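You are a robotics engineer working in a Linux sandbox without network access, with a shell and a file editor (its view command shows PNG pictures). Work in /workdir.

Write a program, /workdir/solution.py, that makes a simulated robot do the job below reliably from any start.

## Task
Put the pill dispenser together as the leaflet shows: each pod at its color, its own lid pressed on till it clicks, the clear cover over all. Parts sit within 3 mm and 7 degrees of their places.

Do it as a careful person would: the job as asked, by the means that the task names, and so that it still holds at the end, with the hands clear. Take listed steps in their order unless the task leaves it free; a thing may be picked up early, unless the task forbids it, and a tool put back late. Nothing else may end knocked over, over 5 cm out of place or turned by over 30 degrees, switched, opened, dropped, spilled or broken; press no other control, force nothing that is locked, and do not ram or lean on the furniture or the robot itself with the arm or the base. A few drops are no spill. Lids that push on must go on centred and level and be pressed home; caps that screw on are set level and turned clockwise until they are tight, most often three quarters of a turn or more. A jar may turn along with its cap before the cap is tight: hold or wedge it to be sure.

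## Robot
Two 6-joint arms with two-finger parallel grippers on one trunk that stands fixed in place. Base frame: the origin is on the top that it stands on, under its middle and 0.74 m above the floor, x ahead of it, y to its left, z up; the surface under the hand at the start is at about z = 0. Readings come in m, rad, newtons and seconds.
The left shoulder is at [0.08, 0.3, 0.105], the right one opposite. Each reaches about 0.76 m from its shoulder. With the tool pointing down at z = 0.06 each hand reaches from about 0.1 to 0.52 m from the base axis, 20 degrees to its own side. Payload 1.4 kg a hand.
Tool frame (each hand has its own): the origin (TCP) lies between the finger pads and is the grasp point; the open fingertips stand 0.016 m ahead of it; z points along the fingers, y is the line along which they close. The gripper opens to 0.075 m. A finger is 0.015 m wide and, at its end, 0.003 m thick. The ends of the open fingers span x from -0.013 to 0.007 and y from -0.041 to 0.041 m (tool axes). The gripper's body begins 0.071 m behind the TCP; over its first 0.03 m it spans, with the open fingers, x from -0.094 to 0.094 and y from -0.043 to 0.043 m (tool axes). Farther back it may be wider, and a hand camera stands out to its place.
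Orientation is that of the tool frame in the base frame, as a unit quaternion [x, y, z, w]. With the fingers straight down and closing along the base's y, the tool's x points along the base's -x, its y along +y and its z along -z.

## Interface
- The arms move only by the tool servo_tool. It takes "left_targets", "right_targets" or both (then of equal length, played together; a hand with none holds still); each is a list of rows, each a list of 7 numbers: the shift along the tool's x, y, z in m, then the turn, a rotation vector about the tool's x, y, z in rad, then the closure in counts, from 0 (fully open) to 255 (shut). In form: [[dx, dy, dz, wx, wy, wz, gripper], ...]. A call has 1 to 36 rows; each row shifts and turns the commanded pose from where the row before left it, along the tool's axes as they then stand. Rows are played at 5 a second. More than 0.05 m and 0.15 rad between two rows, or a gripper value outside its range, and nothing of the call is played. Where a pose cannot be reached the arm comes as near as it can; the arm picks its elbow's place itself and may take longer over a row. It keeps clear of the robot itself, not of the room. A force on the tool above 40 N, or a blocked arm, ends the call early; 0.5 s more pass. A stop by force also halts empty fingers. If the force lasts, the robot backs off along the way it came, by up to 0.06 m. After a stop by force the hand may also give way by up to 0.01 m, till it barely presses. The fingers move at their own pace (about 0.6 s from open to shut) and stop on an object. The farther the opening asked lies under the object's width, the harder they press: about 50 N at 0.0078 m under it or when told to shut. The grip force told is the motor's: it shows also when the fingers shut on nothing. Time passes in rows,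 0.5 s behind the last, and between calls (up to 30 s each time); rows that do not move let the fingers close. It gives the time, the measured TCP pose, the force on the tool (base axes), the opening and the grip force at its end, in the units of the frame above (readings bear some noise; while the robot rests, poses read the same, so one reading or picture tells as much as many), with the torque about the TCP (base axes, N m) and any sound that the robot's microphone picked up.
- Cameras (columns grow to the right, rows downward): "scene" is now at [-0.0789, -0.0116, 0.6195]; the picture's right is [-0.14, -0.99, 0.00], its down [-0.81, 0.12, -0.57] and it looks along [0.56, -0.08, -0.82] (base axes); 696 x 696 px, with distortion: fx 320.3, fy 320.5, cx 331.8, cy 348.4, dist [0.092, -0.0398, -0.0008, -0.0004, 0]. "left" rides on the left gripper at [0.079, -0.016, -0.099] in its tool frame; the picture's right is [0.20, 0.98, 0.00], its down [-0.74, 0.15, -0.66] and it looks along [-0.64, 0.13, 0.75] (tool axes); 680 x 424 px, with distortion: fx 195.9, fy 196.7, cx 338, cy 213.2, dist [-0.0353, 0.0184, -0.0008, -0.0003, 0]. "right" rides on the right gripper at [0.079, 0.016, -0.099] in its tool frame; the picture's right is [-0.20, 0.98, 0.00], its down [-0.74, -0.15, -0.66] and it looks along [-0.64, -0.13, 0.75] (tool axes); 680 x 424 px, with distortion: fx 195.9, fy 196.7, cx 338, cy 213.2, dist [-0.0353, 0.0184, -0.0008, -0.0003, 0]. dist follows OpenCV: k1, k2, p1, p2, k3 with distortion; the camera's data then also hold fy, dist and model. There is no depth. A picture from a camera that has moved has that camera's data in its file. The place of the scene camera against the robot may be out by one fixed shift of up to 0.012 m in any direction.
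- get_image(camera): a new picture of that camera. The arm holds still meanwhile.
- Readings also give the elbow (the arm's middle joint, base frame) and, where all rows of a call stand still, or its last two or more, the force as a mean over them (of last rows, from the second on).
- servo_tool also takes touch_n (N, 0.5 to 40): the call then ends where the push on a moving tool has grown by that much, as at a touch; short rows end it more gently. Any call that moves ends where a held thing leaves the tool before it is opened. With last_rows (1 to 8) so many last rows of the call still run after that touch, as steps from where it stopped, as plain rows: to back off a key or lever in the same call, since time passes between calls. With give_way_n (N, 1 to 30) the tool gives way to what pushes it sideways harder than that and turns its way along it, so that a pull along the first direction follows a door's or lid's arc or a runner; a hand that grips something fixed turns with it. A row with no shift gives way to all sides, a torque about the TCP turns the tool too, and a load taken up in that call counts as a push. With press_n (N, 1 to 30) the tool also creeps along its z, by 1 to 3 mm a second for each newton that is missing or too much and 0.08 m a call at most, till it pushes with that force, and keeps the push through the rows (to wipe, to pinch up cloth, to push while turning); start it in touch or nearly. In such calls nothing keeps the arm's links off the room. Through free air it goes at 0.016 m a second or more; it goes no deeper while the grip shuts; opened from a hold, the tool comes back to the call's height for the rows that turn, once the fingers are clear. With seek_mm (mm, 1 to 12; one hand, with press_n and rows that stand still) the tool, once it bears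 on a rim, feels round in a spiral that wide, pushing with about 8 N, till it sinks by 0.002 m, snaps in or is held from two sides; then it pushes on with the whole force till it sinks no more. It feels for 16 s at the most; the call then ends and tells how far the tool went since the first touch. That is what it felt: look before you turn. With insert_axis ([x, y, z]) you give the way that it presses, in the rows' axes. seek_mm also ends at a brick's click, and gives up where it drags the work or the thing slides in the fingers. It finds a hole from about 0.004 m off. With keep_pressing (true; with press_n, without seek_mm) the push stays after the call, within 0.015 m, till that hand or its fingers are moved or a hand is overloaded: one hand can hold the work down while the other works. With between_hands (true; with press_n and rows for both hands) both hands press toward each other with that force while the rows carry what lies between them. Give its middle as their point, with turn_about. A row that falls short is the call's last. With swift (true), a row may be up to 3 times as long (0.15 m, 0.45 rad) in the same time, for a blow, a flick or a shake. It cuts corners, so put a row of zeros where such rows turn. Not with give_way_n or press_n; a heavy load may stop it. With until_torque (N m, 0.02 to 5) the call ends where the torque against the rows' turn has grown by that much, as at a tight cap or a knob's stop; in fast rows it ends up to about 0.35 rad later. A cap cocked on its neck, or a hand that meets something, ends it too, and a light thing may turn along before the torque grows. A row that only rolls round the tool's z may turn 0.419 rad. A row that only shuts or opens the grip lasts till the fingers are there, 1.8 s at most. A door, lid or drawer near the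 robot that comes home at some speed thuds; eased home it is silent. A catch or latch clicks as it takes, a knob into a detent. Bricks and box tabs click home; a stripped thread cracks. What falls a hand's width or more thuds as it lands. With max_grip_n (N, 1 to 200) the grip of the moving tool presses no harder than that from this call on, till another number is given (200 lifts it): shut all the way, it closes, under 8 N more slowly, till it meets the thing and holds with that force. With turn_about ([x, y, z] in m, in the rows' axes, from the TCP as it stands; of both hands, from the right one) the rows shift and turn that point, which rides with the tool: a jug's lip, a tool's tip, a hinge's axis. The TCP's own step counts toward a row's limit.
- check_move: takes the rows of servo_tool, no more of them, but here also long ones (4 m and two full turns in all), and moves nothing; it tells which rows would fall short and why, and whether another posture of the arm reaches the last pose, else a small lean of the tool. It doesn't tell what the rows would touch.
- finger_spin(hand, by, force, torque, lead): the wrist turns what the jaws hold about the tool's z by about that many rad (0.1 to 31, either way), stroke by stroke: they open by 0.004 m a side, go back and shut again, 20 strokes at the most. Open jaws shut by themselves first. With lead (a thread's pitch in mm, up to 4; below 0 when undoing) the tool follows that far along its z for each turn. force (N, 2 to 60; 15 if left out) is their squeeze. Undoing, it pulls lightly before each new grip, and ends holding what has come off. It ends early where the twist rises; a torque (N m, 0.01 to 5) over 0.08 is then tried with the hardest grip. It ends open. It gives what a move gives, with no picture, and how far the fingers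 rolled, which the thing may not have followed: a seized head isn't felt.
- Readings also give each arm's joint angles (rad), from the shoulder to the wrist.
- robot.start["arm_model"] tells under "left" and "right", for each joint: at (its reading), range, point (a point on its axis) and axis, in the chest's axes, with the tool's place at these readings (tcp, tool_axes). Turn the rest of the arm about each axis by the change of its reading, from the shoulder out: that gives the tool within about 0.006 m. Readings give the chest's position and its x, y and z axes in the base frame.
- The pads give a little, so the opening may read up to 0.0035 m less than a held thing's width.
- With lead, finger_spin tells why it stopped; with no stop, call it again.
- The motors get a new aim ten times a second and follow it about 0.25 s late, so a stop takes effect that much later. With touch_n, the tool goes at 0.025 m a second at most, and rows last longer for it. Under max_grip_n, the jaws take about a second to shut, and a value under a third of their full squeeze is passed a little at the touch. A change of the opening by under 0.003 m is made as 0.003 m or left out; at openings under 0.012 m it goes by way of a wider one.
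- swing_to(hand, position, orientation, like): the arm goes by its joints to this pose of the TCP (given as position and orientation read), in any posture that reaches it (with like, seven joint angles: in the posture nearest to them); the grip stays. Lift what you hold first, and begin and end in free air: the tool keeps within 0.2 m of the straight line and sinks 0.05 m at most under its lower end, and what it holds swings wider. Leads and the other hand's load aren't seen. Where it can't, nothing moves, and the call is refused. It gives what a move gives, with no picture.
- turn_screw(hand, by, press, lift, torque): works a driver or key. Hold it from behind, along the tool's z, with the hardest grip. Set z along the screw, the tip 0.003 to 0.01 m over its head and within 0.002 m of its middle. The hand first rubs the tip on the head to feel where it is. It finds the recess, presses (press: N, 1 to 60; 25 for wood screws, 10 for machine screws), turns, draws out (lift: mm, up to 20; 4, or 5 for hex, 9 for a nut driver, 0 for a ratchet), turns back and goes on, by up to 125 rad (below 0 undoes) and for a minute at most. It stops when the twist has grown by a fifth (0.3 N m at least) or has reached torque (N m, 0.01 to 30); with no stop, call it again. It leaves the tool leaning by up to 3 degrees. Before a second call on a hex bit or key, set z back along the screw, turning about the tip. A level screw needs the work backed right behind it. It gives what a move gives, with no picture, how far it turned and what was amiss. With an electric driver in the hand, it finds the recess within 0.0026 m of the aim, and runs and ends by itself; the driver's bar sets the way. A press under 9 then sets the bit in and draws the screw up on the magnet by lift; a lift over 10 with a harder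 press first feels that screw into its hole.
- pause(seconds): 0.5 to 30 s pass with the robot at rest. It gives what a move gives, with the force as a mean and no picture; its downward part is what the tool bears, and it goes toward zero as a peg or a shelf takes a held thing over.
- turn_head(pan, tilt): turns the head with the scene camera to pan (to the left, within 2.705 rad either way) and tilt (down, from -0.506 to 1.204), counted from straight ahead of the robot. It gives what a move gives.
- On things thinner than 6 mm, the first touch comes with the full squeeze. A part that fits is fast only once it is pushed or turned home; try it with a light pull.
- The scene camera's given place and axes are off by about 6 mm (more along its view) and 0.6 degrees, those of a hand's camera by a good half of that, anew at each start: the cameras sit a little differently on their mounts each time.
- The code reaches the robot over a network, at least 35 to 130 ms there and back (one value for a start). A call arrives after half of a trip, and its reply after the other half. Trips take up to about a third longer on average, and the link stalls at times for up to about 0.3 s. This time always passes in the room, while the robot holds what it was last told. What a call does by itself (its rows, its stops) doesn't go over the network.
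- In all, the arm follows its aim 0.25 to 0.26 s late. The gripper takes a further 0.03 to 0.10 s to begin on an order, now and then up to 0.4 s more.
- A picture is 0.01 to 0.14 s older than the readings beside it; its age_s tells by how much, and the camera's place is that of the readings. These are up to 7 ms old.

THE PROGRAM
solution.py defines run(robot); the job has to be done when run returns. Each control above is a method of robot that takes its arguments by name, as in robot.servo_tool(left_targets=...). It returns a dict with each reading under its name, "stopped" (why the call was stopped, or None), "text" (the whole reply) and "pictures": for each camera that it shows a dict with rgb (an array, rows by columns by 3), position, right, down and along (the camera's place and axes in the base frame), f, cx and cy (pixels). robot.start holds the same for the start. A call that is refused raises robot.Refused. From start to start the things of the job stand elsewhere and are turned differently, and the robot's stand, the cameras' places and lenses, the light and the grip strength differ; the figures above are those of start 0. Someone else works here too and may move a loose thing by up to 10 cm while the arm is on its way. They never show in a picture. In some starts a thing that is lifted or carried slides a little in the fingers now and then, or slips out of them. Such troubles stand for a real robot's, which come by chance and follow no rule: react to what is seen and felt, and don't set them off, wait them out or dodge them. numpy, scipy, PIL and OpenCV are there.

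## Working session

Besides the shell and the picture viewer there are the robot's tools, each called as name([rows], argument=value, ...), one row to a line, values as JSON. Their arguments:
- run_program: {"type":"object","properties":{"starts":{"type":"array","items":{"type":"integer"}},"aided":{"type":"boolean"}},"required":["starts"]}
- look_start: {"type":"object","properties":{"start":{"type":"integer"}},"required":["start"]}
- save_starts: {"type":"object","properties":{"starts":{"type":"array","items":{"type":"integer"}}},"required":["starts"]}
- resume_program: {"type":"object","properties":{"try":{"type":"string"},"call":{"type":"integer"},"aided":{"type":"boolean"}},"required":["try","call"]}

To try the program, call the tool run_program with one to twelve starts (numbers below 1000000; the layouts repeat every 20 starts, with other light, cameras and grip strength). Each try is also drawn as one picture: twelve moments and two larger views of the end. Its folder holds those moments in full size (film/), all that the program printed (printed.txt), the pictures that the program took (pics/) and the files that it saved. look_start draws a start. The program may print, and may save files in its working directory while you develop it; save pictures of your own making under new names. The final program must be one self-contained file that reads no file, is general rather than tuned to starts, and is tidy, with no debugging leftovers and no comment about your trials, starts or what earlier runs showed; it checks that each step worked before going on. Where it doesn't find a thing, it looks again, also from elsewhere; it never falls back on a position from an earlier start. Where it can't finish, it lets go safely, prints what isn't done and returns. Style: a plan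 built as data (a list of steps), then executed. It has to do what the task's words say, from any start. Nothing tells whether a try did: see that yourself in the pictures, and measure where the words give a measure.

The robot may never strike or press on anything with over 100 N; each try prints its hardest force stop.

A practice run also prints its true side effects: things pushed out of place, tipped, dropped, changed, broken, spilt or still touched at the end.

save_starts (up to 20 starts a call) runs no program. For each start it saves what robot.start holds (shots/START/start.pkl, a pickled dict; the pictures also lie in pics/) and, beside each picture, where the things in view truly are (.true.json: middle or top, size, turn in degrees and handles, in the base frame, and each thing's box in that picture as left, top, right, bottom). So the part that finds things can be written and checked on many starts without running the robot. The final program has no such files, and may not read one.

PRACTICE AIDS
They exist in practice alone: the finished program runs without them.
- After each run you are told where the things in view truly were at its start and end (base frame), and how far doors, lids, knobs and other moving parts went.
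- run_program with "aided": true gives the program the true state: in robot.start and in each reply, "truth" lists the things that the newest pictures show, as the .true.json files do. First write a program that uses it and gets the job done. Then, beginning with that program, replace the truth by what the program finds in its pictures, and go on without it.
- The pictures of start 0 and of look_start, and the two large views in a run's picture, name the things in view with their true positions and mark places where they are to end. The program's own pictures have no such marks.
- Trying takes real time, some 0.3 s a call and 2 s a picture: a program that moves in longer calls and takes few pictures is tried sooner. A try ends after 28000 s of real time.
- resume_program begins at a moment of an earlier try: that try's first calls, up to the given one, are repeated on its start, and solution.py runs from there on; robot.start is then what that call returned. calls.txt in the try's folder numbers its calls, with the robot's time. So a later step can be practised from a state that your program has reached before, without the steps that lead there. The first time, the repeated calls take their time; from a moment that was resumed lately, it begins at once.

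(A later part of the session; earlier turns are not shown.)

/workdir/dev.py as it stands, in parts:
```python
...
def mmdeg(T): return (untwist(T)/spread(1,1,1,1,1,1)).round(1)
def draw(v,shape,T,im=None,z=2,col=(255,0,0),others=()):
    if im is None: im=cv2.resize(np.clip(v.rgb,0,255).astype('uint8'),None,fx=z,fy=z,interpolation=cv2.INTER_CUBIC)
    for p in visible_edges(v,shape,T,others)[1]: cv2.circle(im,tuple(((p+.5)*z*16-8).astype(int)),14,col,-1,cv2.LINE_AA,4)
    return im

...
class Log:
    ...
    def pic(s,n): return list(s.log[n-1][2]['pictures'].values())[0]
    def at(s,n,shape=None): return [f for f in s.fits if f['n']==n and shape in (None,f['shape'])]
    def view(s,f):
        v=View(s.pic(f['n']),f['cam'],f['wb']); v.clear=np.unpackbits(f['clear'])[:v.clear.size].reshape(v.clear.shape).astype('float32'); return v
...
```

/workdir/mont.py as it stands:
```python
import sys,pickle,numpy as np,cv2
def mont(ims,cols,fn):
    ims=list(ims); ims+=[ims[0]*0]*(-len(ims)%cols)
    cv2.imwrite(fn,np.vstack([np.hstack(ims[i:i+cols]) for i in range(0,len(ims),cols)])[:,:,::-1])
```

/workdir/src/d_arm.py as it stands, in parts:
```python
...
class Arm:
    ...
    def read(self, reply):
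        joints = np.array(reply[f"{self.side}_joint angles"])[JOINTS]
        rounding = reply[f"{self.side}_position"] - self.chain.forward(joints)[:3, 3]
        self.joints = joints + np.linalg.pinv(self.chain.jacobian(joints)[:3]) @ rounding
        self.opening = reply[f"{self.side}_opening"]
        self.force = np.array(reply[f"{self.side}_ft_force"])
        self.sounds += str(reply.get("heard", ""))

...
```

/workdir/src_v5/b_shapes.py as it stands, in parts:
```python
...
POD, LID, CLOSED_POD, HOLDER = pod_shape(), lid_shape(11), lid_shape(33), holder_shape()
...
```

```bash
cd /workdir && cat tv.py; python3 - <<'E'
import pickle
st,log,_=pickle.load(open('runs/026_start71/log.pkl','rb'))
last={}
for n,(nm,k,o) in enumerate(log,1):
    for t in o.get('truth',[]):
        if t['name'] in('blue pill pod','teal pill pod'):
            v=([round(x*1e3) for x in t['centre']],t['yaw'],t['tilt'])
            if last.get(t['name'])!=v and n>150 and n<620: print(n,t['name'],v)
            last[t['name']]=v
E
```

```text
# tv.py run name from to : truth trace of a thing + tool
exec(open('dev.py').read())
L=Log(sys.argv[1]); last=None
for n in range(int(sys.argv[3]),int(sys.argv[4])+1):
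    nm,k,o=L.log[n-1]
    if nm=='servo_tool':
        s='left' if 'left_targets' in k else 'right'
        if len(sys.argv)>5: print(n,s,len(k[s+'_targets']),np.round(np.array(o[s+'_position'])*1e3),np.round(o[s+'_ft_force']),round(o[s+'_opening']*1e3),o.get('heard',''))
    for t in o.get('truth',[]):
        if sys.argv[2] in t['name']:
            c=(tuple(round(x*1e3) for x in t['centre']),t.get('yaw'),t.get('tilt'))
            if c!=last: print('   ',n,t['name'],c)
            last=c
157 blue pill pod ([132, 95, 8], -79.0, 0)
159 blue pill pod ([132, 97, 24], -79.0, 0)
160 blue pill pod ([278, -110, 62], -97.0, 0)
161 blue pill pod ([278, -110, 61], -97.0, 0)
162 blue pill pod ([282, -115, 40], -97.0, 0)
163 blue pill pod ([282, -115, 40], -97.0, 1)
164 blue pill pod ([280, -113, 39], -96.0, 0)
166 blue pill pod ([279, -113, 26], -96.0, 0)
185 blue pill pod ([279, -113, 25], -96.0, 1)
187 blue pill pod ([279, -111, 27], 78.0, 90)
195 blue pill pod ([279, -111, 27], 99.0, 90)
196 blue pill pod ([279, -111, 27], 147.0, 90)
197 blue pill pod ([279, -111, 27], 9.0, 90)
198 blue pill pod ([279, -111, 27], 41.0, 90)
199 blue pill pod ([279, -111, 27], 60.0, 90)
214 blue pill pod ([279, -111, 27], 57.0, 90)
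216 blue pill pod ([279, -111, 27], 60.0, 90)
223 blue pill pod ([279, -111, 27], -148.0, 90)
224 blue pill pod ([279, -111, 27], -147.0, 90)
225 blue pill pod ([279, -111, 27], 136.0, 90)
226 blue pill pod ([279, -111, 27], 60.0, 90)
240 blue pill pod ([279, -111, 27], 71.0, 90)
242 blue pill pod ([279, -111, 27], 61.0, 90)
276 blue pill pod ([279, -111, 27], -12.0, 90)
277 blue pill pod ([279, -111, 27], 22.0, 90)
278 blue pill pod ([279, -111, 27], 60.0, 90)
281 blue pill pod ([279, -111, 27], -6.0, 90)
282 blue pill pod ([279, -111, 27], -11.0, 90)
283 blue pill pod ([279, -111, 27], 8.0, 90)
284 blue pill pod ([279, -111, 27], 60.0, 90)
298 blue pill pod ([279, -111, 27], 64.0, 90)
300 blue pill pod ([279, -111, 27], 60.0, 90)
307 blue pill pod ([279, -111, 27], -5.0, 90)
308 blue pill pod ([279, -111, 27], 27.0, 90)
309 blue pill pod ([279, -111, 27], 60.0, 90)
314 blue pill pod ([279, -111, 27], 62.0, 90)
315 blue pill pod ([279, -111, 27], -7.0, 90)
316 blue pill pod ([279, -111, 27], 18.0, 90)
317 blue pill pod ([279, -111, 27], 60.0, 90)
331 blue pill pod ([279, -111, 27], 68.0, 90)
333 blue pill pod ([279, -111, 27], 60.0, 90)
340 blue pill pod ([279, -111, 27], 55.0, 90)
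341 blue pill pod ([279, -111, 27], 5.0, 90)
342 blue pill pod ([279, -111, 27], 19.0, 90)
343 blue pill pod ([279, -111, 27], 60.0, 90)
372 blue pill pod ([279, -111, 27], 58.0, 90)
399 teal pill pod ([283, -78, 25], 84.0, 1)
399 blue pill pod ([279, -111, 27], 154.0, 90)
400 teal pill pod ([283, -78, 26], 84.0, 1)
400 blue pill pod ([279, -111, 27], 124.0, 90)
401 teal pill pod ([283, -78, 26], 84.0, 0)
401 blue pill pod ([279, -111, 27], 60.0, 90)
406 teal pill pod ([283, -79, 25], 84.0, 0)
406 blue pill pod ([279, -111, 27], 61.0, 90)
407 blue pill pod ([279, -111, 27], 15.0, 90)
408 blue pill pod ([279, -111, 27], 11.0, 90)
409 teal pill pod ([283, -79, 25], 84.0, 1)
409 blue pill pod ([279, -111, 27], 6.0, 90)
410 teal pill pod ([283, -79, 25], 84.0, 0)
410 blue pill pod ([279, -111, 27], 31.0, 90)
411 blue pill pod ([279, -111, 27], 39.0, 90)
412 teal pill pod ([283, -79, 26], 84.0, 0)
412 blue pill pod ([279, -111, 27], 60.0, 90)
435 blue pill pod ([279, -112, 26], -45.0, 90)
436 blue pill pod ([279, -112, 27], -41.0, 90)
437 blue pill pod ([279, -112, 27], 70.0, 90)
440 blue pill pod ([279, -112, 26], -44.0, 90)
441 blue pill pod ([279, -112, 27], -34.0, 90)
442 blue pill pod ([279, -112, 27], 70.0, 90)
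447 blue pill pod ([279, -112, 26], -61.0, 90)
448 blue pill pod ([279, -112, 27], -36.0, 90)
449 blue pill pod ([279, -112, 27], 70.0, 90)
452 blue pill pod ([279, -112, 26], -12.0, 90)
453 blue pill pod ([279, -112, 27], -27.0, 90)
454 blue pill pod ([279, -112, 27], 70.0, 90)
459 blue pill pod ([279, -112, 26], -24.0, 90)
460 blue pill pod ([279, -113, 27], 30.0, 90)
461 blue pill pod ([279, -113, 27], 63.0, 90)
466 blue pill pod ([279, -113, 26], -30.0, 90)
467 blue pill pod ([279, -113, 27], 16.0, 90)
468 blue pill pod ([279, -113, 27], 65.0, 90)
473 blue pill pod ([279, -113, 26], -2.0, 90)
474 blue pill pod ([279, -113, 27], 36.0, 90)
475 blue pill pod ([279, -113, 27], -7.0, 90)
480 blue pill pod ([278, -113, 26], 33.0, 90)
481 blue pill pod ([278, -114, 27], 54.0, 90)
482 blue pill pod ([279, -114, 27], 62.0, 90)
509 blue pill pod ([279, -114, 27], 57.0, 90)
511 blue pill pod ([279, -114, 27], 60.0, 90)
518 blue pill pod ([279, -114, 27], 116.0, 90)
519 blue pill pod ([279, -114, 27], 108.0, 90)
520 blue pill pod ([279, -114, 27], 60.0, 90)
538 blue pill pod ([280, -114, 27], -13.0, 90)
539 teal pill pod ([284, -77, 42], 84.0, 0)
539 blue pill pod ([281, -112, 43], 52.0, 90)
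540 teal pill pod ([205, -222, 32], 115.0, 1)
540 blue pill pod ([219, -254, 33], 87.0, 91)
541 teal pill pod ([205, -221, 24], 115.0, 1)
541 blue pill pod ([220, -253, 25], 80.0, 91)
542 teal pill pod ([206, -222, 20], 115.0, 1)
542 blue pill pod ([220, -253, 20], 81.0, 91)
543 teal pill pod ([206, -222, 16], 115.0, 1)
543 blue pill pod ([220, -253, 17], 80.0, 91)
544 teal pill pod ([205, -222, 14], 115.0, 1)
544 blue pill pod ([220, -254, 15], 91.0, 91)
545 blue pill pod ([220, -254, 15], 120.0, 90)
546 teal pill pod ([205, -222, 14], 115.0, 0)
546 blue pill pod ([220, -254, 15], 10.0, 90)
555 blue pill pod ([220, -254, 15], 177.0, 90)
556 teal pill pod ([206, -220, 31], 115.0, 0)
556 blue pill pod ([221, -252, 32], 71.0, 90)
557 teal pill pod ([246, -253, 66], 88.0, 90)
557 blue pill pod ([245, -254, 31], 55.0, 179)
558 teal pill pod ([246, -253, 59], 99.0, 90)
558 blue pill pod ([245, -254, 24], 55.0, 180)
559 teal pill pod ([247, -253, 55], 122.0, 90)
559 blue pill pod ([247, -254, 20], 55.0, 180)
560 teal pill pod ([247, -253, 51], 118.0, 90)
560 blue pill pod ([246, -254, 16], 55.0, 180)
561 teal pill pod ([246, -253, 49], 145.0, 90)
561 blue pill pod ([245, -253, 14], 55.0, 179)
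562 teal pill pod ([247, -253, 49], -47.0, 90)
562 blue pill pod ([246, -253, 14], 55.0, 179)
563 teal pill pod ([249, -254, 43], 139.0, 90)
563 blue pill pod ([245, -253, 14], 55.0, 180)
```

```bash
cd /workdir && awk '{n=substr($1,2)+0} n>=170 && n<=206' runs/026_start71/notes.txt | cut -c1-135; python3 tv.py 026_start71 "purple pill" 178 190 1
```

```text
#171 holder right 0.875 224 <1.2 0.2 0.2 -0.1 -0.1 -0.1>
#171 seated? blue pod 0.969 <-1.3 0.1 -2.0 -1.0 1.1 0.5> T[279, -113, 26] -96.0 0
#174 plan purple pod left 0.32 0.042 0.061 0.32 direct
#176 sight purple pod 0.821 <360.1 130.9 -4.1 0.0 0.0 85.7> 
#178 sight purple pod 0.789 <360.0 130.4 -3.7 0.0 0.0 85.4> 
#179 at grasp <0.7 -0.4 -0.9 0.0 0.6 -0.6> [-0.7 0.7 2.0]
#180 gripped 41.1 <-1.2 -0.0 -0.2 -0.0 0.6 -0.0>
#181 held 0.8 <-0.4 -0.2 0.0 -0.0 0.2 -0.2> T[340, 137, 14] -94.0 0
#184 WIDE left [(np.float64(0.84), 84)]
#184 holder left 0.74 84 <-10.8 -6.9 1.2 -1.7 -0.3 -0.6>
#184 miss <8.9 4.7 31.6 1.1 0.6 0.2> T[282, -143, 59] -96.0 0
#186 holder left 0.991 113 <2.0 2.9 -1.3 -0.0 0.0 -0.3>
#186 miss <-9.8 1.0 27.1 0.1 -1.0 0.0> T[277, -136, 54] -96.0 1
#188 holder left 0.93 93 <2.5 0.3 0.9 -0.1 -0.1 -0.3>
#188 miss <-5.5 -4.5 14.5 -1.4 0.2 -0.6> T[272, -140, 41] -97.0 1
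#190 holder left 0.841 90 <2.4 -3.0 1.6 -0.1 -0.2 -0.5>
#190 miss <-2.7 2.2 10.0 -1.6 0.5 -0.1> T[278, -144, 36] -96.0 2
#192 holder left 0.823 93 <2.9 -3.0 1.3 -0.1 -0.2 -0.5>
#192 miss <-0.9 1.9 10.2 -1.6 0.5 -0.2> T[278, -146, 37] -96.0 2
#194 holder left 0.892 91 <2.3 -2.3 1.1 -0.1 -0.2 -0.5>
#194 miss <-0.7 1.3 10.7 -1.5 0.5 -0.3> T[277, -146, 37] -97.0 2
#195 press 2 [0.2 2.9 -0.7] [5.2 -7.1 3.1] 
#196 press 8 [-0.6 4.2 -2.2] [3.3 -4.1 7.3] 
#197 press 14 [-1.0 5.2 -3.7] [3.8 -1.2 13.8] 
#201 holder left 0.769 80 <2.9 -5.3 -0.2 -0.0 0.3 -0.7>
#201 seated? purple pod 0.88 <-0.4 0.6 0.4 0.4 -0.7 -0.1> T[275, -147, 26] -97.0 0
#204 plan red lid right 0.08 0.042 0.061 0.08 direct
#206 sight red lid 0.827 <217.8 -291.7 -1.8 0.0 0.0 79.9> 
    178 purple pill pod ((340, 137, 14), -94.0, 0)
179 left 5 [342. 145.  23.] [-1.  1.  2.] 61 
180 left 3 [342. 145.  23.] [-0.  0.  1.] 41 
182 left 3 [344. 146.  40.] [ 0. -1. -3.] 41 
    182 purple pill pod ((340, 136, 31), -94.0, 0)
183 left 14 [ 286. -127.   69.] [-1.  2. -2.] 41 
    183 purple pill pod ((282, -143, 58), -96.0, 0)
    184 purple pill pod ((282, -143, 59), -96.0, 0)
185 left 10 [ 290. -119.   60.] [ 3. -2. 15.] 41 
    185 purple pill pod ((277, -136, 54), -96.0, 1)
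187 left 10 [ 283. -124.   51.] [ 3. -4.  1.] 41 
    187 purple pill pod ((272, -140, 41), -97.0, 1)
189 left 10 [ 286. -128.   48.] [ 5. -7.  1.] 41 
    189 purple pill pod ((278, -144, 36), -96.0, 2)
```

```bash
cd /workdir && cat src/b_shapes.py
```

```text
# ---------------------------------------------------------------- the things' shapes

HUES = {"red": 0, "orange": 23, "yellow": 48, "green": 105, "teal": 178, "blue": 226,
        "purple": 285}
COLORS = list(HUES)
DAYS = dict(zip(COLORS, ("MON", "TUE", "WED", "THU", "FRI", "SAT", "SUN")))

# What an edge looks like from inside to outside: the outline of a colored, a light or a dark
# thing, a lit top turning into a shaded side, or the border of a label.
COLORED, LIGHT, DARK, CREASE, LABEL = range(5)

POCKET_PITCH, POCKET_Y = 35 * MM, 5.5 * MM


def box(half_x, half_y, bottom, top, x=0.0, y=0.0):
    """The lowest and highest corner of a box given in mm."""
    return np.array([[x - half_x, y - half_y, bottom], [x + half_x, y + half_y, top]]) * MM


def corners(block):
    return np.array(list(product(*block.T)))


def outline_edges(block, kind, radius, foot_radius):
    """A box's rounded edges, each as (start, end, normals of its two faces, radius, kind)."""
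    edges, axes = [], np.eye(3)
    for (along, first, second), i, j in product([(0, 2, 1), (1, 2, 0), (2, 1, 0)], (0, 1), (0, 1)):
        rounding = (foot_radius if (first, i) == (2, 0) else radius) * MM
        normals = axes[first] * (2 * i - 1), axes[second] * (2 * j - 1)
        ends = block.copy()
        ends[:, first], ends[:, second] = block[i, first], block[j, second]
        edges.append((*(ends - rounding * sum(normals)), *normals, rounding, kind))
    return edges


def top_edges(block, kind, hollow=False):
    """The four edges round the top of a box, or round the mouth of a hollow."""
    return [(start, end, top, -side if hollow else side, 0.0, kind)
            for start, end, top, side, _, _ in outline_edges(block, kind, 0, 0) if top[2] > 0]


class Shape:
    """A thing's solid boxes and points sampled along its edges."""

    def __init__(self, boxes, edges, step):
        self.boxes = np.array(boxes)
        self.corners = np.concatenate([corners(block) for block in boxes])
        self.bounds = np.array([self.corners.min(0), self.corners.max(0)])
        self.middle, self.height = self.bounds.mean(0), self.bounds[1, 2]
        samples = []
        for start, end, *rest in edges:
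            length = norm(end - start)
            margin = min(2.5 * MM / length, 0.4)
            for share in np.linspace(margin, 1 - margin, max(2, int(length / step) - 1)):
                samples.append((start + share * (end - start), unit(end - start), *rest))
        self.point, self.along, self.face, self.side, self.radius, self.kind = map(
            np.array, zip(*samples))

    def edges_from(self, eye):
        """The edge points that show from `eye`, their directions, outward vectors and kinds."""
        sight = unit(eye - self.point)
        face, side = (self.face * sight).sum(1), (self.side * sight).sum(1)
        across = unit(np.cross(self.along, sight))
        across *= np.sign((across * (self.face + self.side)).sum(1))[:, None]
        point = self.point + across * self.radius[:, None]
        outline = self.kind < CREASE
        beside = point + across * 0.7 * MM
        free = ~self.hides(eye, beside + (beside - eye))
        inner = (face > 0.15) & ((side > 0.15) | (side < -0.02) | (self.kind == LABEL))
        inner &= ~self.hides(eye, point + sight * 2 * MM) & ~free
        keep = np.where(outline, (face * side < 0) & free, inner)
        outward = np.where(outline[:, None], across, self.side)
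        return point[keep], self.along[keep], outward[keep], self.kind[keep]

    def hides(self, eye, points, margin=0.0):
        """Whether the shape lies between `eye` and each point (all in its own frame)."""
        rays = (points - eye + 1e-12)[:, None]
        first = (self.boxes[:, 0] - margin - eye) / rays
        second = (self.boxes[:, 1] + margin - eye) / rays
        enter, leave = np.minimum(first, second).max(2), np.maximum(first, second).min(2)
        return ((enter < leave) & (enter < 1) & (leave > 0)).any(1)

    def distance(self, points):
        """How far each point (in the shape's own frame) lies outside it."""
        points = points[..., None, :]
        beyond = np.maximum(self.boxes[:, 0] - points, points - self.boxes[:, 1])
        return norm(np.maximum(beyond, 0), axis=-1).min(-1)

    def heights(self, place):
        return carry(place, self.corners)[..., 2]

    def settled(self, place, up):
        """This pose, turned about the shape's middle till its own axis `up` points straight up."""
        return place @ pose(self.middle) @ aligning(up, place[2, :3]) @ pose(-self.middle)


def pod_shape():
    body, neck, mouth = box(15, 21, 0, 22), box(12.8, 18.8, 22, 28), box(10.3, 16.3, 22, 28)
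    return Shape([body, neck],
                 outline_edges(body, COLORED, 1.0, 0.5) + outline_edges(neck, COLORED, 0.6, 0)
                 + top_edges(mouth, CREASE, hollow=True) + top_edges(neck, CREASE), 2.5 * MM)


def lid_shape(height):
    body = box(15, 21, 0, height)
    return Shape([body], outline_edges(body, COLORED, 1.5, 0.5)
                 + top_edges(box(14.7, 20.7, 0, height - 0.6), CREASE), 2 * MM)


def holder_shape():
    plate, frame = box(132, 38.5, 0, 12), box(124.3, 24.6, 12, 20, y=5.5)
    edges = outline_edges(plate, LIGHT, 2.2, 2.2) + top_edges(frame, CREASE)
    for x in np.arange(-3, 4) * 35:
        edges += top_edges(box(15.7, 21.7, 12, 20, x, 5.5), CREASE, hollow=True)
        edges += top_edges(box(15.1, 5.5, 12, 12.3, x, -30.6), LABEL)
    return Shape([plate, frame], edges, 4 * MM)


def plain_shape(block):
    return Shape([block], outline_edges(block, LIGHT, 0, 0), 20 * MM)


POD, LID, CLOSED_POD, HOLDER = pod_shape(), lid_shape(11), lid_shape(33), holder_shape()
LID_OUTLINE = Shape(LID.boxes, outline_edges(LID.bounds, COLORED, 0.8, 1.5), 2 * MM)
COVER = plain_shape(box(127, 28, 0, 40))
TAG = plain_shape(box(17, 8, -1, 1, y=-36.1))  # a label, in the frame of the pod that it names
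LEAFLET = plain_shape(box(240, 60, 0, 300, y=325))  # where it may stand, in the holder's frame

# Points on the gripper's body, on the camera and on the wrist, in the tool frame.
HAND_POINTS = np.array([*product((-94, -67, -40, -13, 15), (-55, -28, 0, 28, 55), (-71, -100)),
                        *product((66, 92), (-30, 0, 30), (-90,)),
                        *product((-35, 35), (-35, 35), (-150, -210))]) * MM


def finger_points(opening):
    """Points on the fingers, from their tips back, in the tool frame."""
    slices = ((17, -9, 3), (11, -13, 4), (5, -18, 5), (-10, -31, 8), (-30, -48, 16))
    return np.array([(x, side * (opening / MM / 2 + y), z) for z, back, thickness in slices
                     for x in np.linspace(back, 7, 4) for y in (0, thickness)
                     for side in (-1, 1)]) * MM


class Fingers:
    """The two fingers' outlines as the hand's own camera sees them, in the tool frame."""

    OUTLINES = np.array([
        [(-54.0, -2.6, -37.5), (-9.3, 0.1, 13.5), (4.4, -0.6, 18.6), (6.0, -3.0, 16.6),
         (5.9, -7.8, -10.4), (5.9, -25.0, -51.8)],
        [(-48.3, 1.8, -32.7), (-7.1, -0.4, 15.3), (4.7, 0.1, 17.6), (8.0, 1.2, 14.1),
         (8.1, 5.9, -12.6), (8.8, 19.5, -47.1)]]) * MM

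    def __init__(self, sign, opening):
        shifts = np.array([[(0, -opening / 2, 0)], [(0, opening / 2, 0)]])
        self.outlines = (self.OUTLINES + shifts) * (1, sign, 1)

    def edges_from(self, _eye):
        samples = []
        for line in self.outlines:
            for start, end, count in zip(line, line[1:], (14, 4, 2, 8, 12)):
                for share in np.linspace(0.15, 0.85, count):
                    point = start + share * (end - start)
                    samples.append((point, unit(end - start), unit(point - line.mean(0)), DARK))
        return tuple(map(np.array, zip(*samples)))
```

```bash
cd /workdir && sed -n 1,330p src/c_vision.py
```

```text
# ---------------------------------------------------------------- pictures

def camera_pose(picture):
    """The camera's pose as the robot reports it."""
    axes = np.array([picture["right"], picture["down"], picture["along"]]).T
    return pose(picture["position"], Rotation.from_matrix(axes).as_rotvec())


def sample(image, pixels, method=cv2.INTER_LINEAR):
    """The image's values at a 2-D array of pixel positions."""
    return cv2.remap(image, pixels.astype(np.float32), None, method,
                     borderMode=cv2.BORDER_REPLICATE)


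def hull_of(pixels):
    return cv2.convexHull(np.asarray(pixels, np.float32))[:, 0]


class View:
    """A picture, the best estimate of its camera's pose, and which pixels show the room."""

    def __init__(self, picture, camera, white_balance=1.0):
        self.camera = camera
        self.focal = np.array([picture["f"], picture.get("fy", picture["f"])])
        self.centre = np.array([picture["cx"], picture["cy"]])
        self.distortion = np.array(picture.get("dist", np.zeros(5)), float)
        self.rgb = cv2.GaussianBlur(np.asarray(picture["rgb"], np.float32), (0, 0), 0.6)
        self.clipped = self.rgb[..., 0] > 248
        self.glare = (self.rgb.max(2) > 248) & (self.rgb.min(2) > 190)
        self.rgb *= np.float32(white_balance)
        self.purities = {}
        self.gray = self.rgb.mean(2)
        self.hue, self.saturation, self.value = cv2.split(
            cv2.cvtColor(self.rgb, cv2.COLOR_RGB2HSV))
        self.saturation *= self.value / (self.value + 8)
        self.clear = np.zeros_like(self.gray)
        self.clear[3:-3, 3:-3] = 1

    def project(self, points):
        local = carry(inv(self.camera), points)
        depth = np.maximum(local[..., 2], 1e-3)
        x, y = local[..., 0] / depth, local[..., 1] / depth
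        k1, k2, p1, p2, k3 = self.distortion
        r2 = np.minimum(x * x + y * y, 1.3 * ((self.centre / self.focal) ** 2).sum())
        gain = 1 + r2 * (k1 + r2 * (k2 + r2 * k3)) + np.clip(2 * (p1 * y + p2 * x), -0.1, 0.1)
        return np.stack([x * gain + p2 * r2, y * gain + p1 * r2], -1) * self.focal + self.centre

    def on_level(self, pixel, height):
        """The point at this height that the pixel shows, or None."""
        flat = cv2.undistortPoints(((pixel - self.centre) / self.focal).reshape(1, 1, 2),
                                   np.eye(3), self.distortion).ravel()
        ray, eye = self.camera[:3, :3] @ np.r_[flat, 1], self.camera[:3, 3]
        return eye + ray * (height - eye[2]) / ray[2] if ray[2] < -0.1 else None

    def mask_gripper(self, fingers, tool):
        """Mark the fingers, and the gripper's body behind them, as not showing the room."""
        hand = np.zeros(self.gray.shape, np.uint8)
        lines = self.project(carry(tool, fingers.outlines))
        roots = lines[:, (0, -1)].reshape(-1, 2)
        body = np.concatenate([roots + step for step in ((0, 0), (-40, 20), (40, 20), (0, 400))])
        for points in (*lines, body):
            cv2.fillConvexPoly(hand, cv2.convexHull(np.round(points).astype(np.int32)), 1)
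        self.clear[cv2.dilate(hand, np.ones((5, 5), np.uint8)) > 0] = 0

    def outline(self, shape, place):
        """The convex outline of a shape in the picture."""
        return hull_of(np.clip(self.project(carry(place, shape.corners)), -5e3, 5e3))

    def without(self, things):
        """Which pixels show the room, but none of these things."""
        clear = self.clear.copy()
        for shape, place in things:
            if carry(inv(self.camera) @ place, shape.corners)[:, 2].min() > 0:
                cv2.fillConvexPoly(clear, np.round(self.outline(shape, place)).astype(np.int32), 0)
        return clear

    def purity(self, color):
        """For each pixel, how strongly it has this color (0 to 1)."""
        if color not in self.purities:
            warm = HUES[color] < 60
            off = wrap(self.hue - HUES[color], 360)
            # Overexposure clips the red channel first, which pushes warm hues toward yellow.
            off -= np.clip(off, 0, warm * (4 if color == "red" else 16) * self.clipped)
            self.purities[color] = self.saturation * np.exp(-(off / (13 if warm else 30)) ** 4)
        return self.purities[color]


@dataclass
class Match:
    """A fitted pose, its covariance (own frame), and the share and number of edge points found."""
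    pose: np.ndarray
    covariance: np.ndarray
    share: float
    count: int


def visible_edges(view, shape, place, others):
    """The shape's edge points in view: points, pixels, outward normals in the picture, kinds."""
    eye = view.camera[:3, 3]
    point, along, outward, kind = shape.edges_from(carry(inv(place), eye))
    world = carry(place, point)
    pixel = view.project(world)
    normal = unit(view.project(carry(place, point + along * 1e-4)) - pixel)[:, ::-1] * (-1, 1)
    outside = view.project(carry(place, point + outward * 1e-4)) - pixel
    normal *= np.sign((outside * normal).sum(1))[:, None]
    keep = sample(view.clear, pixel[None])[0] > 0.99 if len(point) else np.zeros(0, bool)
    for other, other_place in others:
        back = inv(other_place)
        keep &= ~other.hides(carry(back, eye), carry(back, world), 0.7 * MM)
    return point[keep], pixel[keep], normal[keep], kind[keep]


def edge_strength(view, pixel, normal, kind, reach, purity):
    """How much the picture looks like each edge at offsets of up to `reach` along its normal."""
    offsets = np.arange(-reach - 2, reach + 2.1, 0.5)
    line = pixel[:, None] + normal[:, None] * offsets[:, None]
    rgb = sample(view.rgb, line, cv2.INTER_CUBIC)
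    fall = rgb[:, 3:-5] - rgb[:, 5:-3]
    strength = fall.mean(2)
    strength[kind == DARK] *= -1
    strength[kind == LABEL] = -fall.min(2)[kind == LABEL]
    if purity is not None:
        pure = sample(purity, line)
        gate = np.clip((pure[:, :-8] - pure[:, 8:] - 0.05) / 0.1, 0, 1)
        chroma = norm(fall - fall.mean(2, keepdims=True), axis=2)
        strength[kind == COLORED] = (1.5 * chroma * gate)[kind == COLORED]
        strength *= pure[:, :-8] > 0.12
    return offsets[4:-4], np.maximum(strength, 0)


def fit(view, shape, expected, sigma, color=None, others=(), reach=6):
    """Match a shape's edges to the picture, within about `sigma` of the expected pose."""
    place, purity = expected, view.purity(color) if color else None
    prior = np.diag(1 / np.r_[sigma, 0.25] ** 2)  # the last unknown: how much outlines swell, px
    for span in (reach, max(reach // 2, 3), 3, 2, 2):
        point, pixel, normal, kind = visible_edges(view, shape, place, others)
        if len(point) < 12:
            return Match(expected, np.diag(sigma ** 2), 0.0, 0)
        moved = view.project(carry(place @ twist(np.eye(6) * 1e-5), point)) - pixel
        slope = np.c_[(moved * normal).sum(2).T / 1e-5, kind < CREASE]
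        offsets, strength = edge_strength(view, pixel, normal, kind, span, purity)
        drift = np.r_[untwist(inv(expected) @ place), 0]
        if span > 3:
            place = place @ twist(coarse_step(slope, offsets, strength, prior, drift))
            continue
        offset, found = edge_peaks(offsets, strength)
        step = np.zeros(7)
        for _ in range(6):
            miss = offset - slope @ step
            weighted = slope.T * (2 * found / (1 + (miss / (0.3 * span)) ** 2))
            covariance = inv(weighted @ slope + prior)
            step = covariance @ (weighted @ offset - prior @ drift)
        place = place @ twist(step)
    good = (found > 0.3) & (abs(miss) < 0.9)
    return Match(place, covariance[:6, :6], good.mean(), int(good.sum()))


def coarse_step(slope, offsets, strength, prior, drift):
    """The change of pose that lays the most edge points on edges, found by sampling."""
    span, rows = offsets[-1], np.arange(len(slope))
    root = np.linalg.cholesky(inv(slope.T @ slope / len(slope) * (4 / span) ** 2 + prior))
    votes = (strength / (strength + 10)).astype(np.float32)
    best = np.zeros((1, 7))
    for scale in (1, 0.6, 0.35, 0.2, 0.1):
        soft = cv2.GaussianBlur(votes, (0, 1), 0.5 + 0.3 * span * scale)
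        soft[:, (0, -1)] = 0
        steps = best[RANDOM.integers(len(best), size=800)]
        steps = np.concatenate([best, steps + scale * RANDOM.normal(size=(800, 7)) @ root.T])
        index = np.clip(np.round((steps @ slope.T + span) * 2), 0, len(offsets) - 1).astype(int)
        cost = ((steps + drift) @ prior * (steps + drift)).sum(1)
        best = steps[np.argsort(0.3 * cost - soft[rows, index].sum(1))[:10]]
    return best[0]


def edge_peaks(offsets, strength):
    """Where each edge point's strongest edge lies, and how far it can be trusted (0 to 1)."""
    rows, peak = np.arange(len(strength)), strength.argmax(1)
    inner = np.clip(peak, 1, len(offsets) - 2)
    before, top, after = (strength[rows, inner + k] for k in (-1, 0, 1))
    between = np.clip(0.5 * (before - after) / np.minimum(before - 2 * top + after, -1e-6), -1, 1)
    return offsets[inner] + 0.5 * between, (peak == inner) * np.clip((top - 1.5) / 6, 0, 1)


def drift(before, after, outline):
    """How many pixels a thing has moved between two pictures, and how alike it looks (to 1)."""
    mask = np.zeros(before.gray.shape, np.float32)
    cv2.fillConvexPoly(mask, np.round(outline).astype(np.int32), 1)
    mask = cv2.erode(mask * before.clear, np.ones((7, 7)))
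    first, second = (np.tanh(8 * np.log(gray / cv2.GaussianBlur(gray, (0, 0), 1.8)))
                     for gray in (before.gray + 8, after.gray + 8))
    x, y, width, height = cv2.boundingRect(mask.astype(np.uint8))
    reach, window = 14, np.s_[y:y + height, x:x + width]
    around = np.pad(second, reach)[y:y + height + 2 * reach, x:x + width + 2 * reach]
    likeness = cv2.matchTemplate(around, first[window], cv2.TM_CCOEFF_NORMED, mask=mask[window])
    fine = cv2.resize(np.nan_to_num(likeness), None, fx=5, fy=5, interpolation=cv2.INTER_CUBIC)
    _, best, _, spot = cv2.minMaxLoc(fine)
    return (np.array(spot) - 2) / 5 - reach, best


# ---------------------------------------------------------------- finding things

def border(half_x, half_y, z, count):
    """Points along the sides of a rectangle in mm, `count` on each long side."""
    long_sides = [(x, y, z) for x in np.linspace(-120, 120, count) for y in (-half_y, half_y)]
    ends = [(x, y, z) for x in (-half_x, half_x) for y in np.linspace(-22, 22, count // 2)]
    return np.array(long_sides + ends) * MM


LABEL_POINTS = np.array([(35 * k + x, y, 12.3) for k in range(-3, 4)
                         for x in (-12.5, 0, 12.5) for y in (-34, -27)]) * MM


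def holder_score(view):
    """A function that rates poses of the holder: a light plate with a row of colored labels."""
    light = np.log(cv2.GaussianBlur(view.value, (0, 0), 1.5) + 10)
    chroma = cv2.GaussianBlur(view.saturation * view.value, (0, 0), 1.0)
    inside, outside = border(127, 33, 12, 12), border(144, 52, 6, 12)

    def score(poses):
        def contrast(image, first, second, scale):
            first, second = view.project(carry(poses, first)), view.project(carry(poses, second))
            seen = sample(view.clear, first) * sample(view.clear, second)
            votes = np.tanh((sample(image, first) - sample(image, second)) / scale) * seen
            return votes.sum(1) / np.maximum(seen.sum(1), 0.7 * seen.shape[1])

        return (contrast(light, inside, outside, 0.4)
                + contrast(chroma, LABEL_POINTS, LABEL_POINTS + (0, 10 * MM, 4 * MM), 50))

    return score


def cover_score(view, others, widths):
    """A function that rates poses of the cover, whose top shows as a faint, light blue veil."""
    soft = np.log(cv2.GaussianBlur(view.rgb, (0, 0), 0.6) + 10)
    blue = cv2.GaussianBlur(soft[..., 2] - soft[..., 0], (0, 0), 1.0)
    veil = soft[..., 1:].mean(2) + 2 * blue
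    clear = cv2.erode(view.without(others) * (view.saturation < 0.35), np.ones((5, 5)))
    inside, outside = (np.concatenate([border(127 + way * w, 28 + way * w, 40, 24) for w in widths])
                       for way in (-1, 1))
    sides = np.eye(4)[np.tile([0, 1] * 24 + [2] * 12 + [3] * 12, len(widths))]

    def score(poses):
        first, second = view.project(carry(poses, inside)), view.project(carry(poses, outside))
        seen = sample(clear, first) * sample(clear, second)
        votes = np.maximum(np.tanh((sample(veil, first) - sample(veil, second)) / 0.06), -0.2)
        votes += np.clip(sample(blue, first) / 0.05, -1, 0)
        return ((votes * seen) @ sides / np.maximum(seen @ sides, 0.4 * sides.sum(0))).mean(1)

    return score


def fit_cover(view, expected, sigma, others):
    """The cover's score (to 1) and pose, within about `sigma` of the expected one."""
    veil = cover_score(view, others, (0.8, 2, 4.5))

    def score(poses):
        shifts = (inv(expected) @ poses)[:, :3, 3] / (sigma[:3] + 1e-6)
        return veil(poses) - 0.004 * (shifts ** 2).sum(1)

    return search(score, scatter(np.tile(expected, (3000, 1, 1)), sigma), sigma / 3)[::-1]


def label_votes(view, holder):
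    """How strongly each of the holder's labels, from its -x end on, shows each color."""
    pixels = view.project(carry(holder, LABEL_POINTS)).reshape(7, -1, 2)
    return np.array([sample(view.purity(color) * view.clear, pixels).mean(1) for color in COLORS]).T


def labels_agree(view, holder, order):
    """Whether the labels have their colors, unlike in a match that is out by one pocket."""
    votes = label_votes(view, holder)[:, [COLORS.index(color) for color in order]]
    return votes.trace() >= max(votes.trace(1), votes.trace(-1))


def holder_matches(view, expected, tool, others):
    """Matches of the holder to a hand's view: first where it is expected, then farther off."""
    yield fit(view, HOLDER, expected, spread(4, 4, 4, 1.5, 1.5, 1.5), None, others, 8)
    swayed = scatter(np.tile(tool, (6000, 1, 1)), spread(10, 10, 8, 3, 3, 2))
    guess, _ = search(holder_score(view), swayed @ inv(tool) @ expected, spread(4, 4, 4, 2, 2, 1))
    for pockets, reach in product((0, -1, 1), (8, 12, 16)):
        place, sigma = guess @ pose((pockets * POCKET_PITCH, 0, 0)), spread(8, 8, 8, 5, 4, 3)
        place = fit(view, HOLDER, place, sigma, None, others, reach).pose
        yield fit(view, HOLDER, place, sigma, None, others, 5)


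def lettering(view, shape, place, day):
    """How well a lid's top shows the day's name along its x, and against it (each to 1)."""
    def detail(image):
        return image - cv2.GaussianBlur(image, (0, 0), 5)

    spots = np.dstack(np.meshgrid(np.arange(-15, 15, 0.25) * MM, np.arange(12, -12, -0.25) * MM,
                                  [shape.height]))
    top = detail(np.log(sample(view.gray, view.project(carry(place, spots))) + 10))
    drawn = cv2.putText(np.zeros((100, 220), np.uint8), day, (15, 70), cv2.FONT_HERSHEY_SIMPLEX,
                        2, 255, 8)
    x, y, width, height = cv2.boundingRect(drawn)
    drawn, likeness = drawn[y:y + height, x:x + width].astype(np.float32), []
    for size in product((88, 91, 94), range(28, 44, 3)):
        name = np.pad(cv2.resize(drawn, size, interpolation=cv2.INTER_AREA), 5)
        name = detail(cv2.GaussianBlur(name, (0, 0), 2))
        likeness.append([abs(cv2.matchTemplate(top, way, cv2.TM_CCOEFF_NORMED)).max()
                         for way in (name, cv2.flip(name, -1))])
    return np.max(likeness, axis=0)


def white_balance(view, holder):
    """The channel gains that turn the mat round the holder its own cool gray."""
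    pixels = view.project(carry(holder, border(150, 60, 0, 40)))[None]
    mat = np.median(sample(view.rgb, pixels)[sample(view.clear, pixels) > 0.99], axis=0)
    return np.clip(np.array([0.96, 1.0, 1.01]) * mat[1] / mat, 0.75, 1.35)


def centroid(hull):
    moments = cv2.moments(hull)
    return np.array([moments["m10"], moments["m01"]]) / max(moments["m00"], 1e-9)


def color_patches(view, color, others):
    """Convex outlines of the picture's patches of this color, apart from the other things."""
    purity, patches = view.purity(color) * view.without(others), []
    for least in (0.24, 0.36, 0.5):
        mask = cv2.morphologyEx(np.uint8(purity > least), cv2.MORPH_CLOSE, np.ones((3, 3)))
        for contour in cv2.findContours(mask, cv2.RETR_EXTERNAL, cv2.CHAIN_APPROX_SIMPLE)[0]:
            if cv2.contourArea(contour) < 50:
                continue
            hull = hull_of(contour)
            if all(overlap(hull, other) < 0.85 for other in patches):
                patches.append(hull)
    return patches
```

```bash
cd /workdir && cat > s1.py <<'E'
exec(open('dev.py').read())
L=Log('026_start71'); F=L.at(184,'HOLDER'); ims=[]
for f in F: print(f['share'],mmdeg(inv(F[0]['expected'])@f['pose']),f['reach'])
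v=L.view(F[0])
for f in (F[0],F[-1]): ims.append(draw(v,HOLDER,f['pose'],col=(0,255,0),others=[(globals()[a],b) for a,b in f['others']]))
cv2.imwrite('v/a.png',np.vstack(ims)[:,:,::-1])
E
python3 s1.py
```

```text
0.4015748031496063 [ 2.  -1.3 -0.2  0.  -0.  -0.5] 8
0.452991452991453 [ 2.8 -1.3 -2.   0.6 -0.8 -0.4] 8
0.6793893129770993 [25.  -7.7 -0.4 -2.1 -1.8 -0.4] 8
0.7099236641221374 [24.4 -7.3  1.2 -1.7 -0.4 -0.6] 5
0.6946564885496184 [26.  -7.6  0.3 -2.  -1.  -0.5] 12
0.6793893129770993 [24.8 -7.6  0.1 -2.1 -1.5 -0.5] 5
0.6793893129770993 [25.  -7.7 -0.5 -2.1 -1.8 -0.4] 16
0.6870229007633588 [24.8 -7.6  0.2 -2.1 -1.4 -0.5] 5
0.8316831683168316 [-8.  -8.  -4.2 -2.8 -3.2 -0.3] 8
0.84 [-10.8  -6.9   1.2  -1.7  -0.3  -0.6] 5
```

View /workdir/v/a.png

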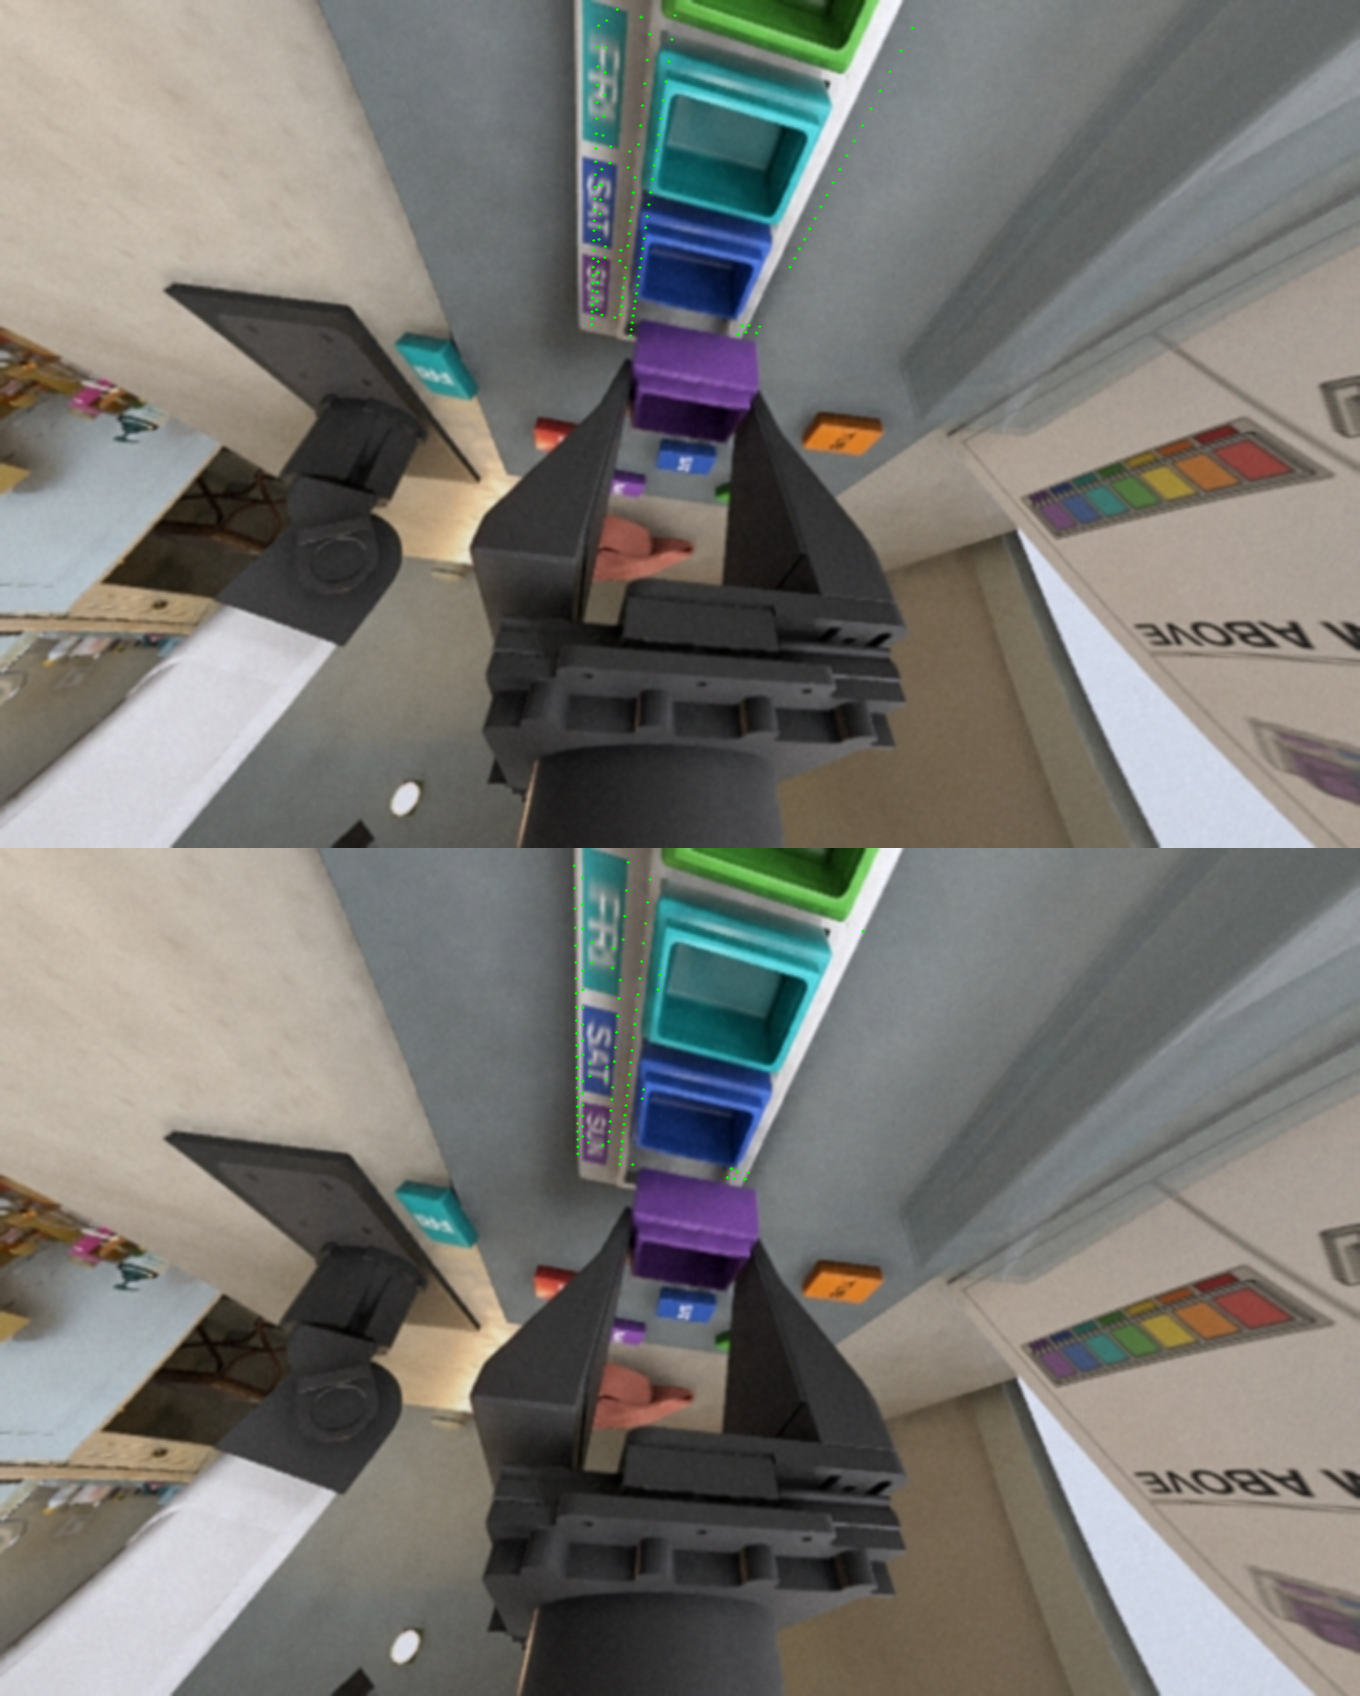

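```bash
cd /workdir && cat > s2.py <<'E'
# build a test set of hand views of the holder
exec(open('dev.py').read())
rng=np.random.default_rng(1); S=[]
for run in sorted(glob.glob('runs/02[156]*')):
    L=Log(run[5:]); seen=set(); c=[]
    for f in L.fits:
        if f['shape']=='HOLDER' and f['n'] not in seen and L.log[f['n']-1][1].get('camera')!='scene':
            seen.add(f['n'])
            if f['share']>0.72 and f['sigma'][0]<0.003: c.append(f)
    for i in rng.choice(len(c),8,replace=False):
        f=c[i]; S.append((run[-2:],f,L.pic(f['n']),L.log[f['n']-1][1]['camera']))
pickle.dump(S,open('hs.pkl','wb')); print(len(S))
E
time python3 s2.py; grep -c WIDE runs/02[56]*/notes.txt; grep -h -A1 WIDE runs/026_start{63,64,65,66,68,69,72}/notes.txt | grep holder | awk '{n=substr($1,2)+0} n>25' | cut -c1-80 | head -50
```

```text
192
runs/025_start55/notes.txt:11
runs/025_start59/notes.txt:8
runs/025_start60/notes.txt:8
runs/025_start61/notes.txt:9
runs/025_start62/notes.txt:8
runs/025_start65/notes.txt:8
runs/025_start67/notes.txt:8
runs/025_start70/notes.txt:8
runs/026_start63/notes.txt:8
runs/026_start64/notes.txt:8
runs/026_start65/notes.txt:8
runs/026_start66/notes.txt:10
runs/026_start68/notes.txt:8
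runs/026_start69/notes.txt:8
runs/026_start71/notes.txt:11
runs/026_start72/notes.txt:8
#307 holder right 0.566 47 <1.1 0.2 0.0 0.1 -0.1 0.0>
#385 holder right 0 0 <0.0 0.0 0.0 0.0 0.0 0.0>
real	0m3.727s
user	0m1.877s
sys	0m1.876s
```

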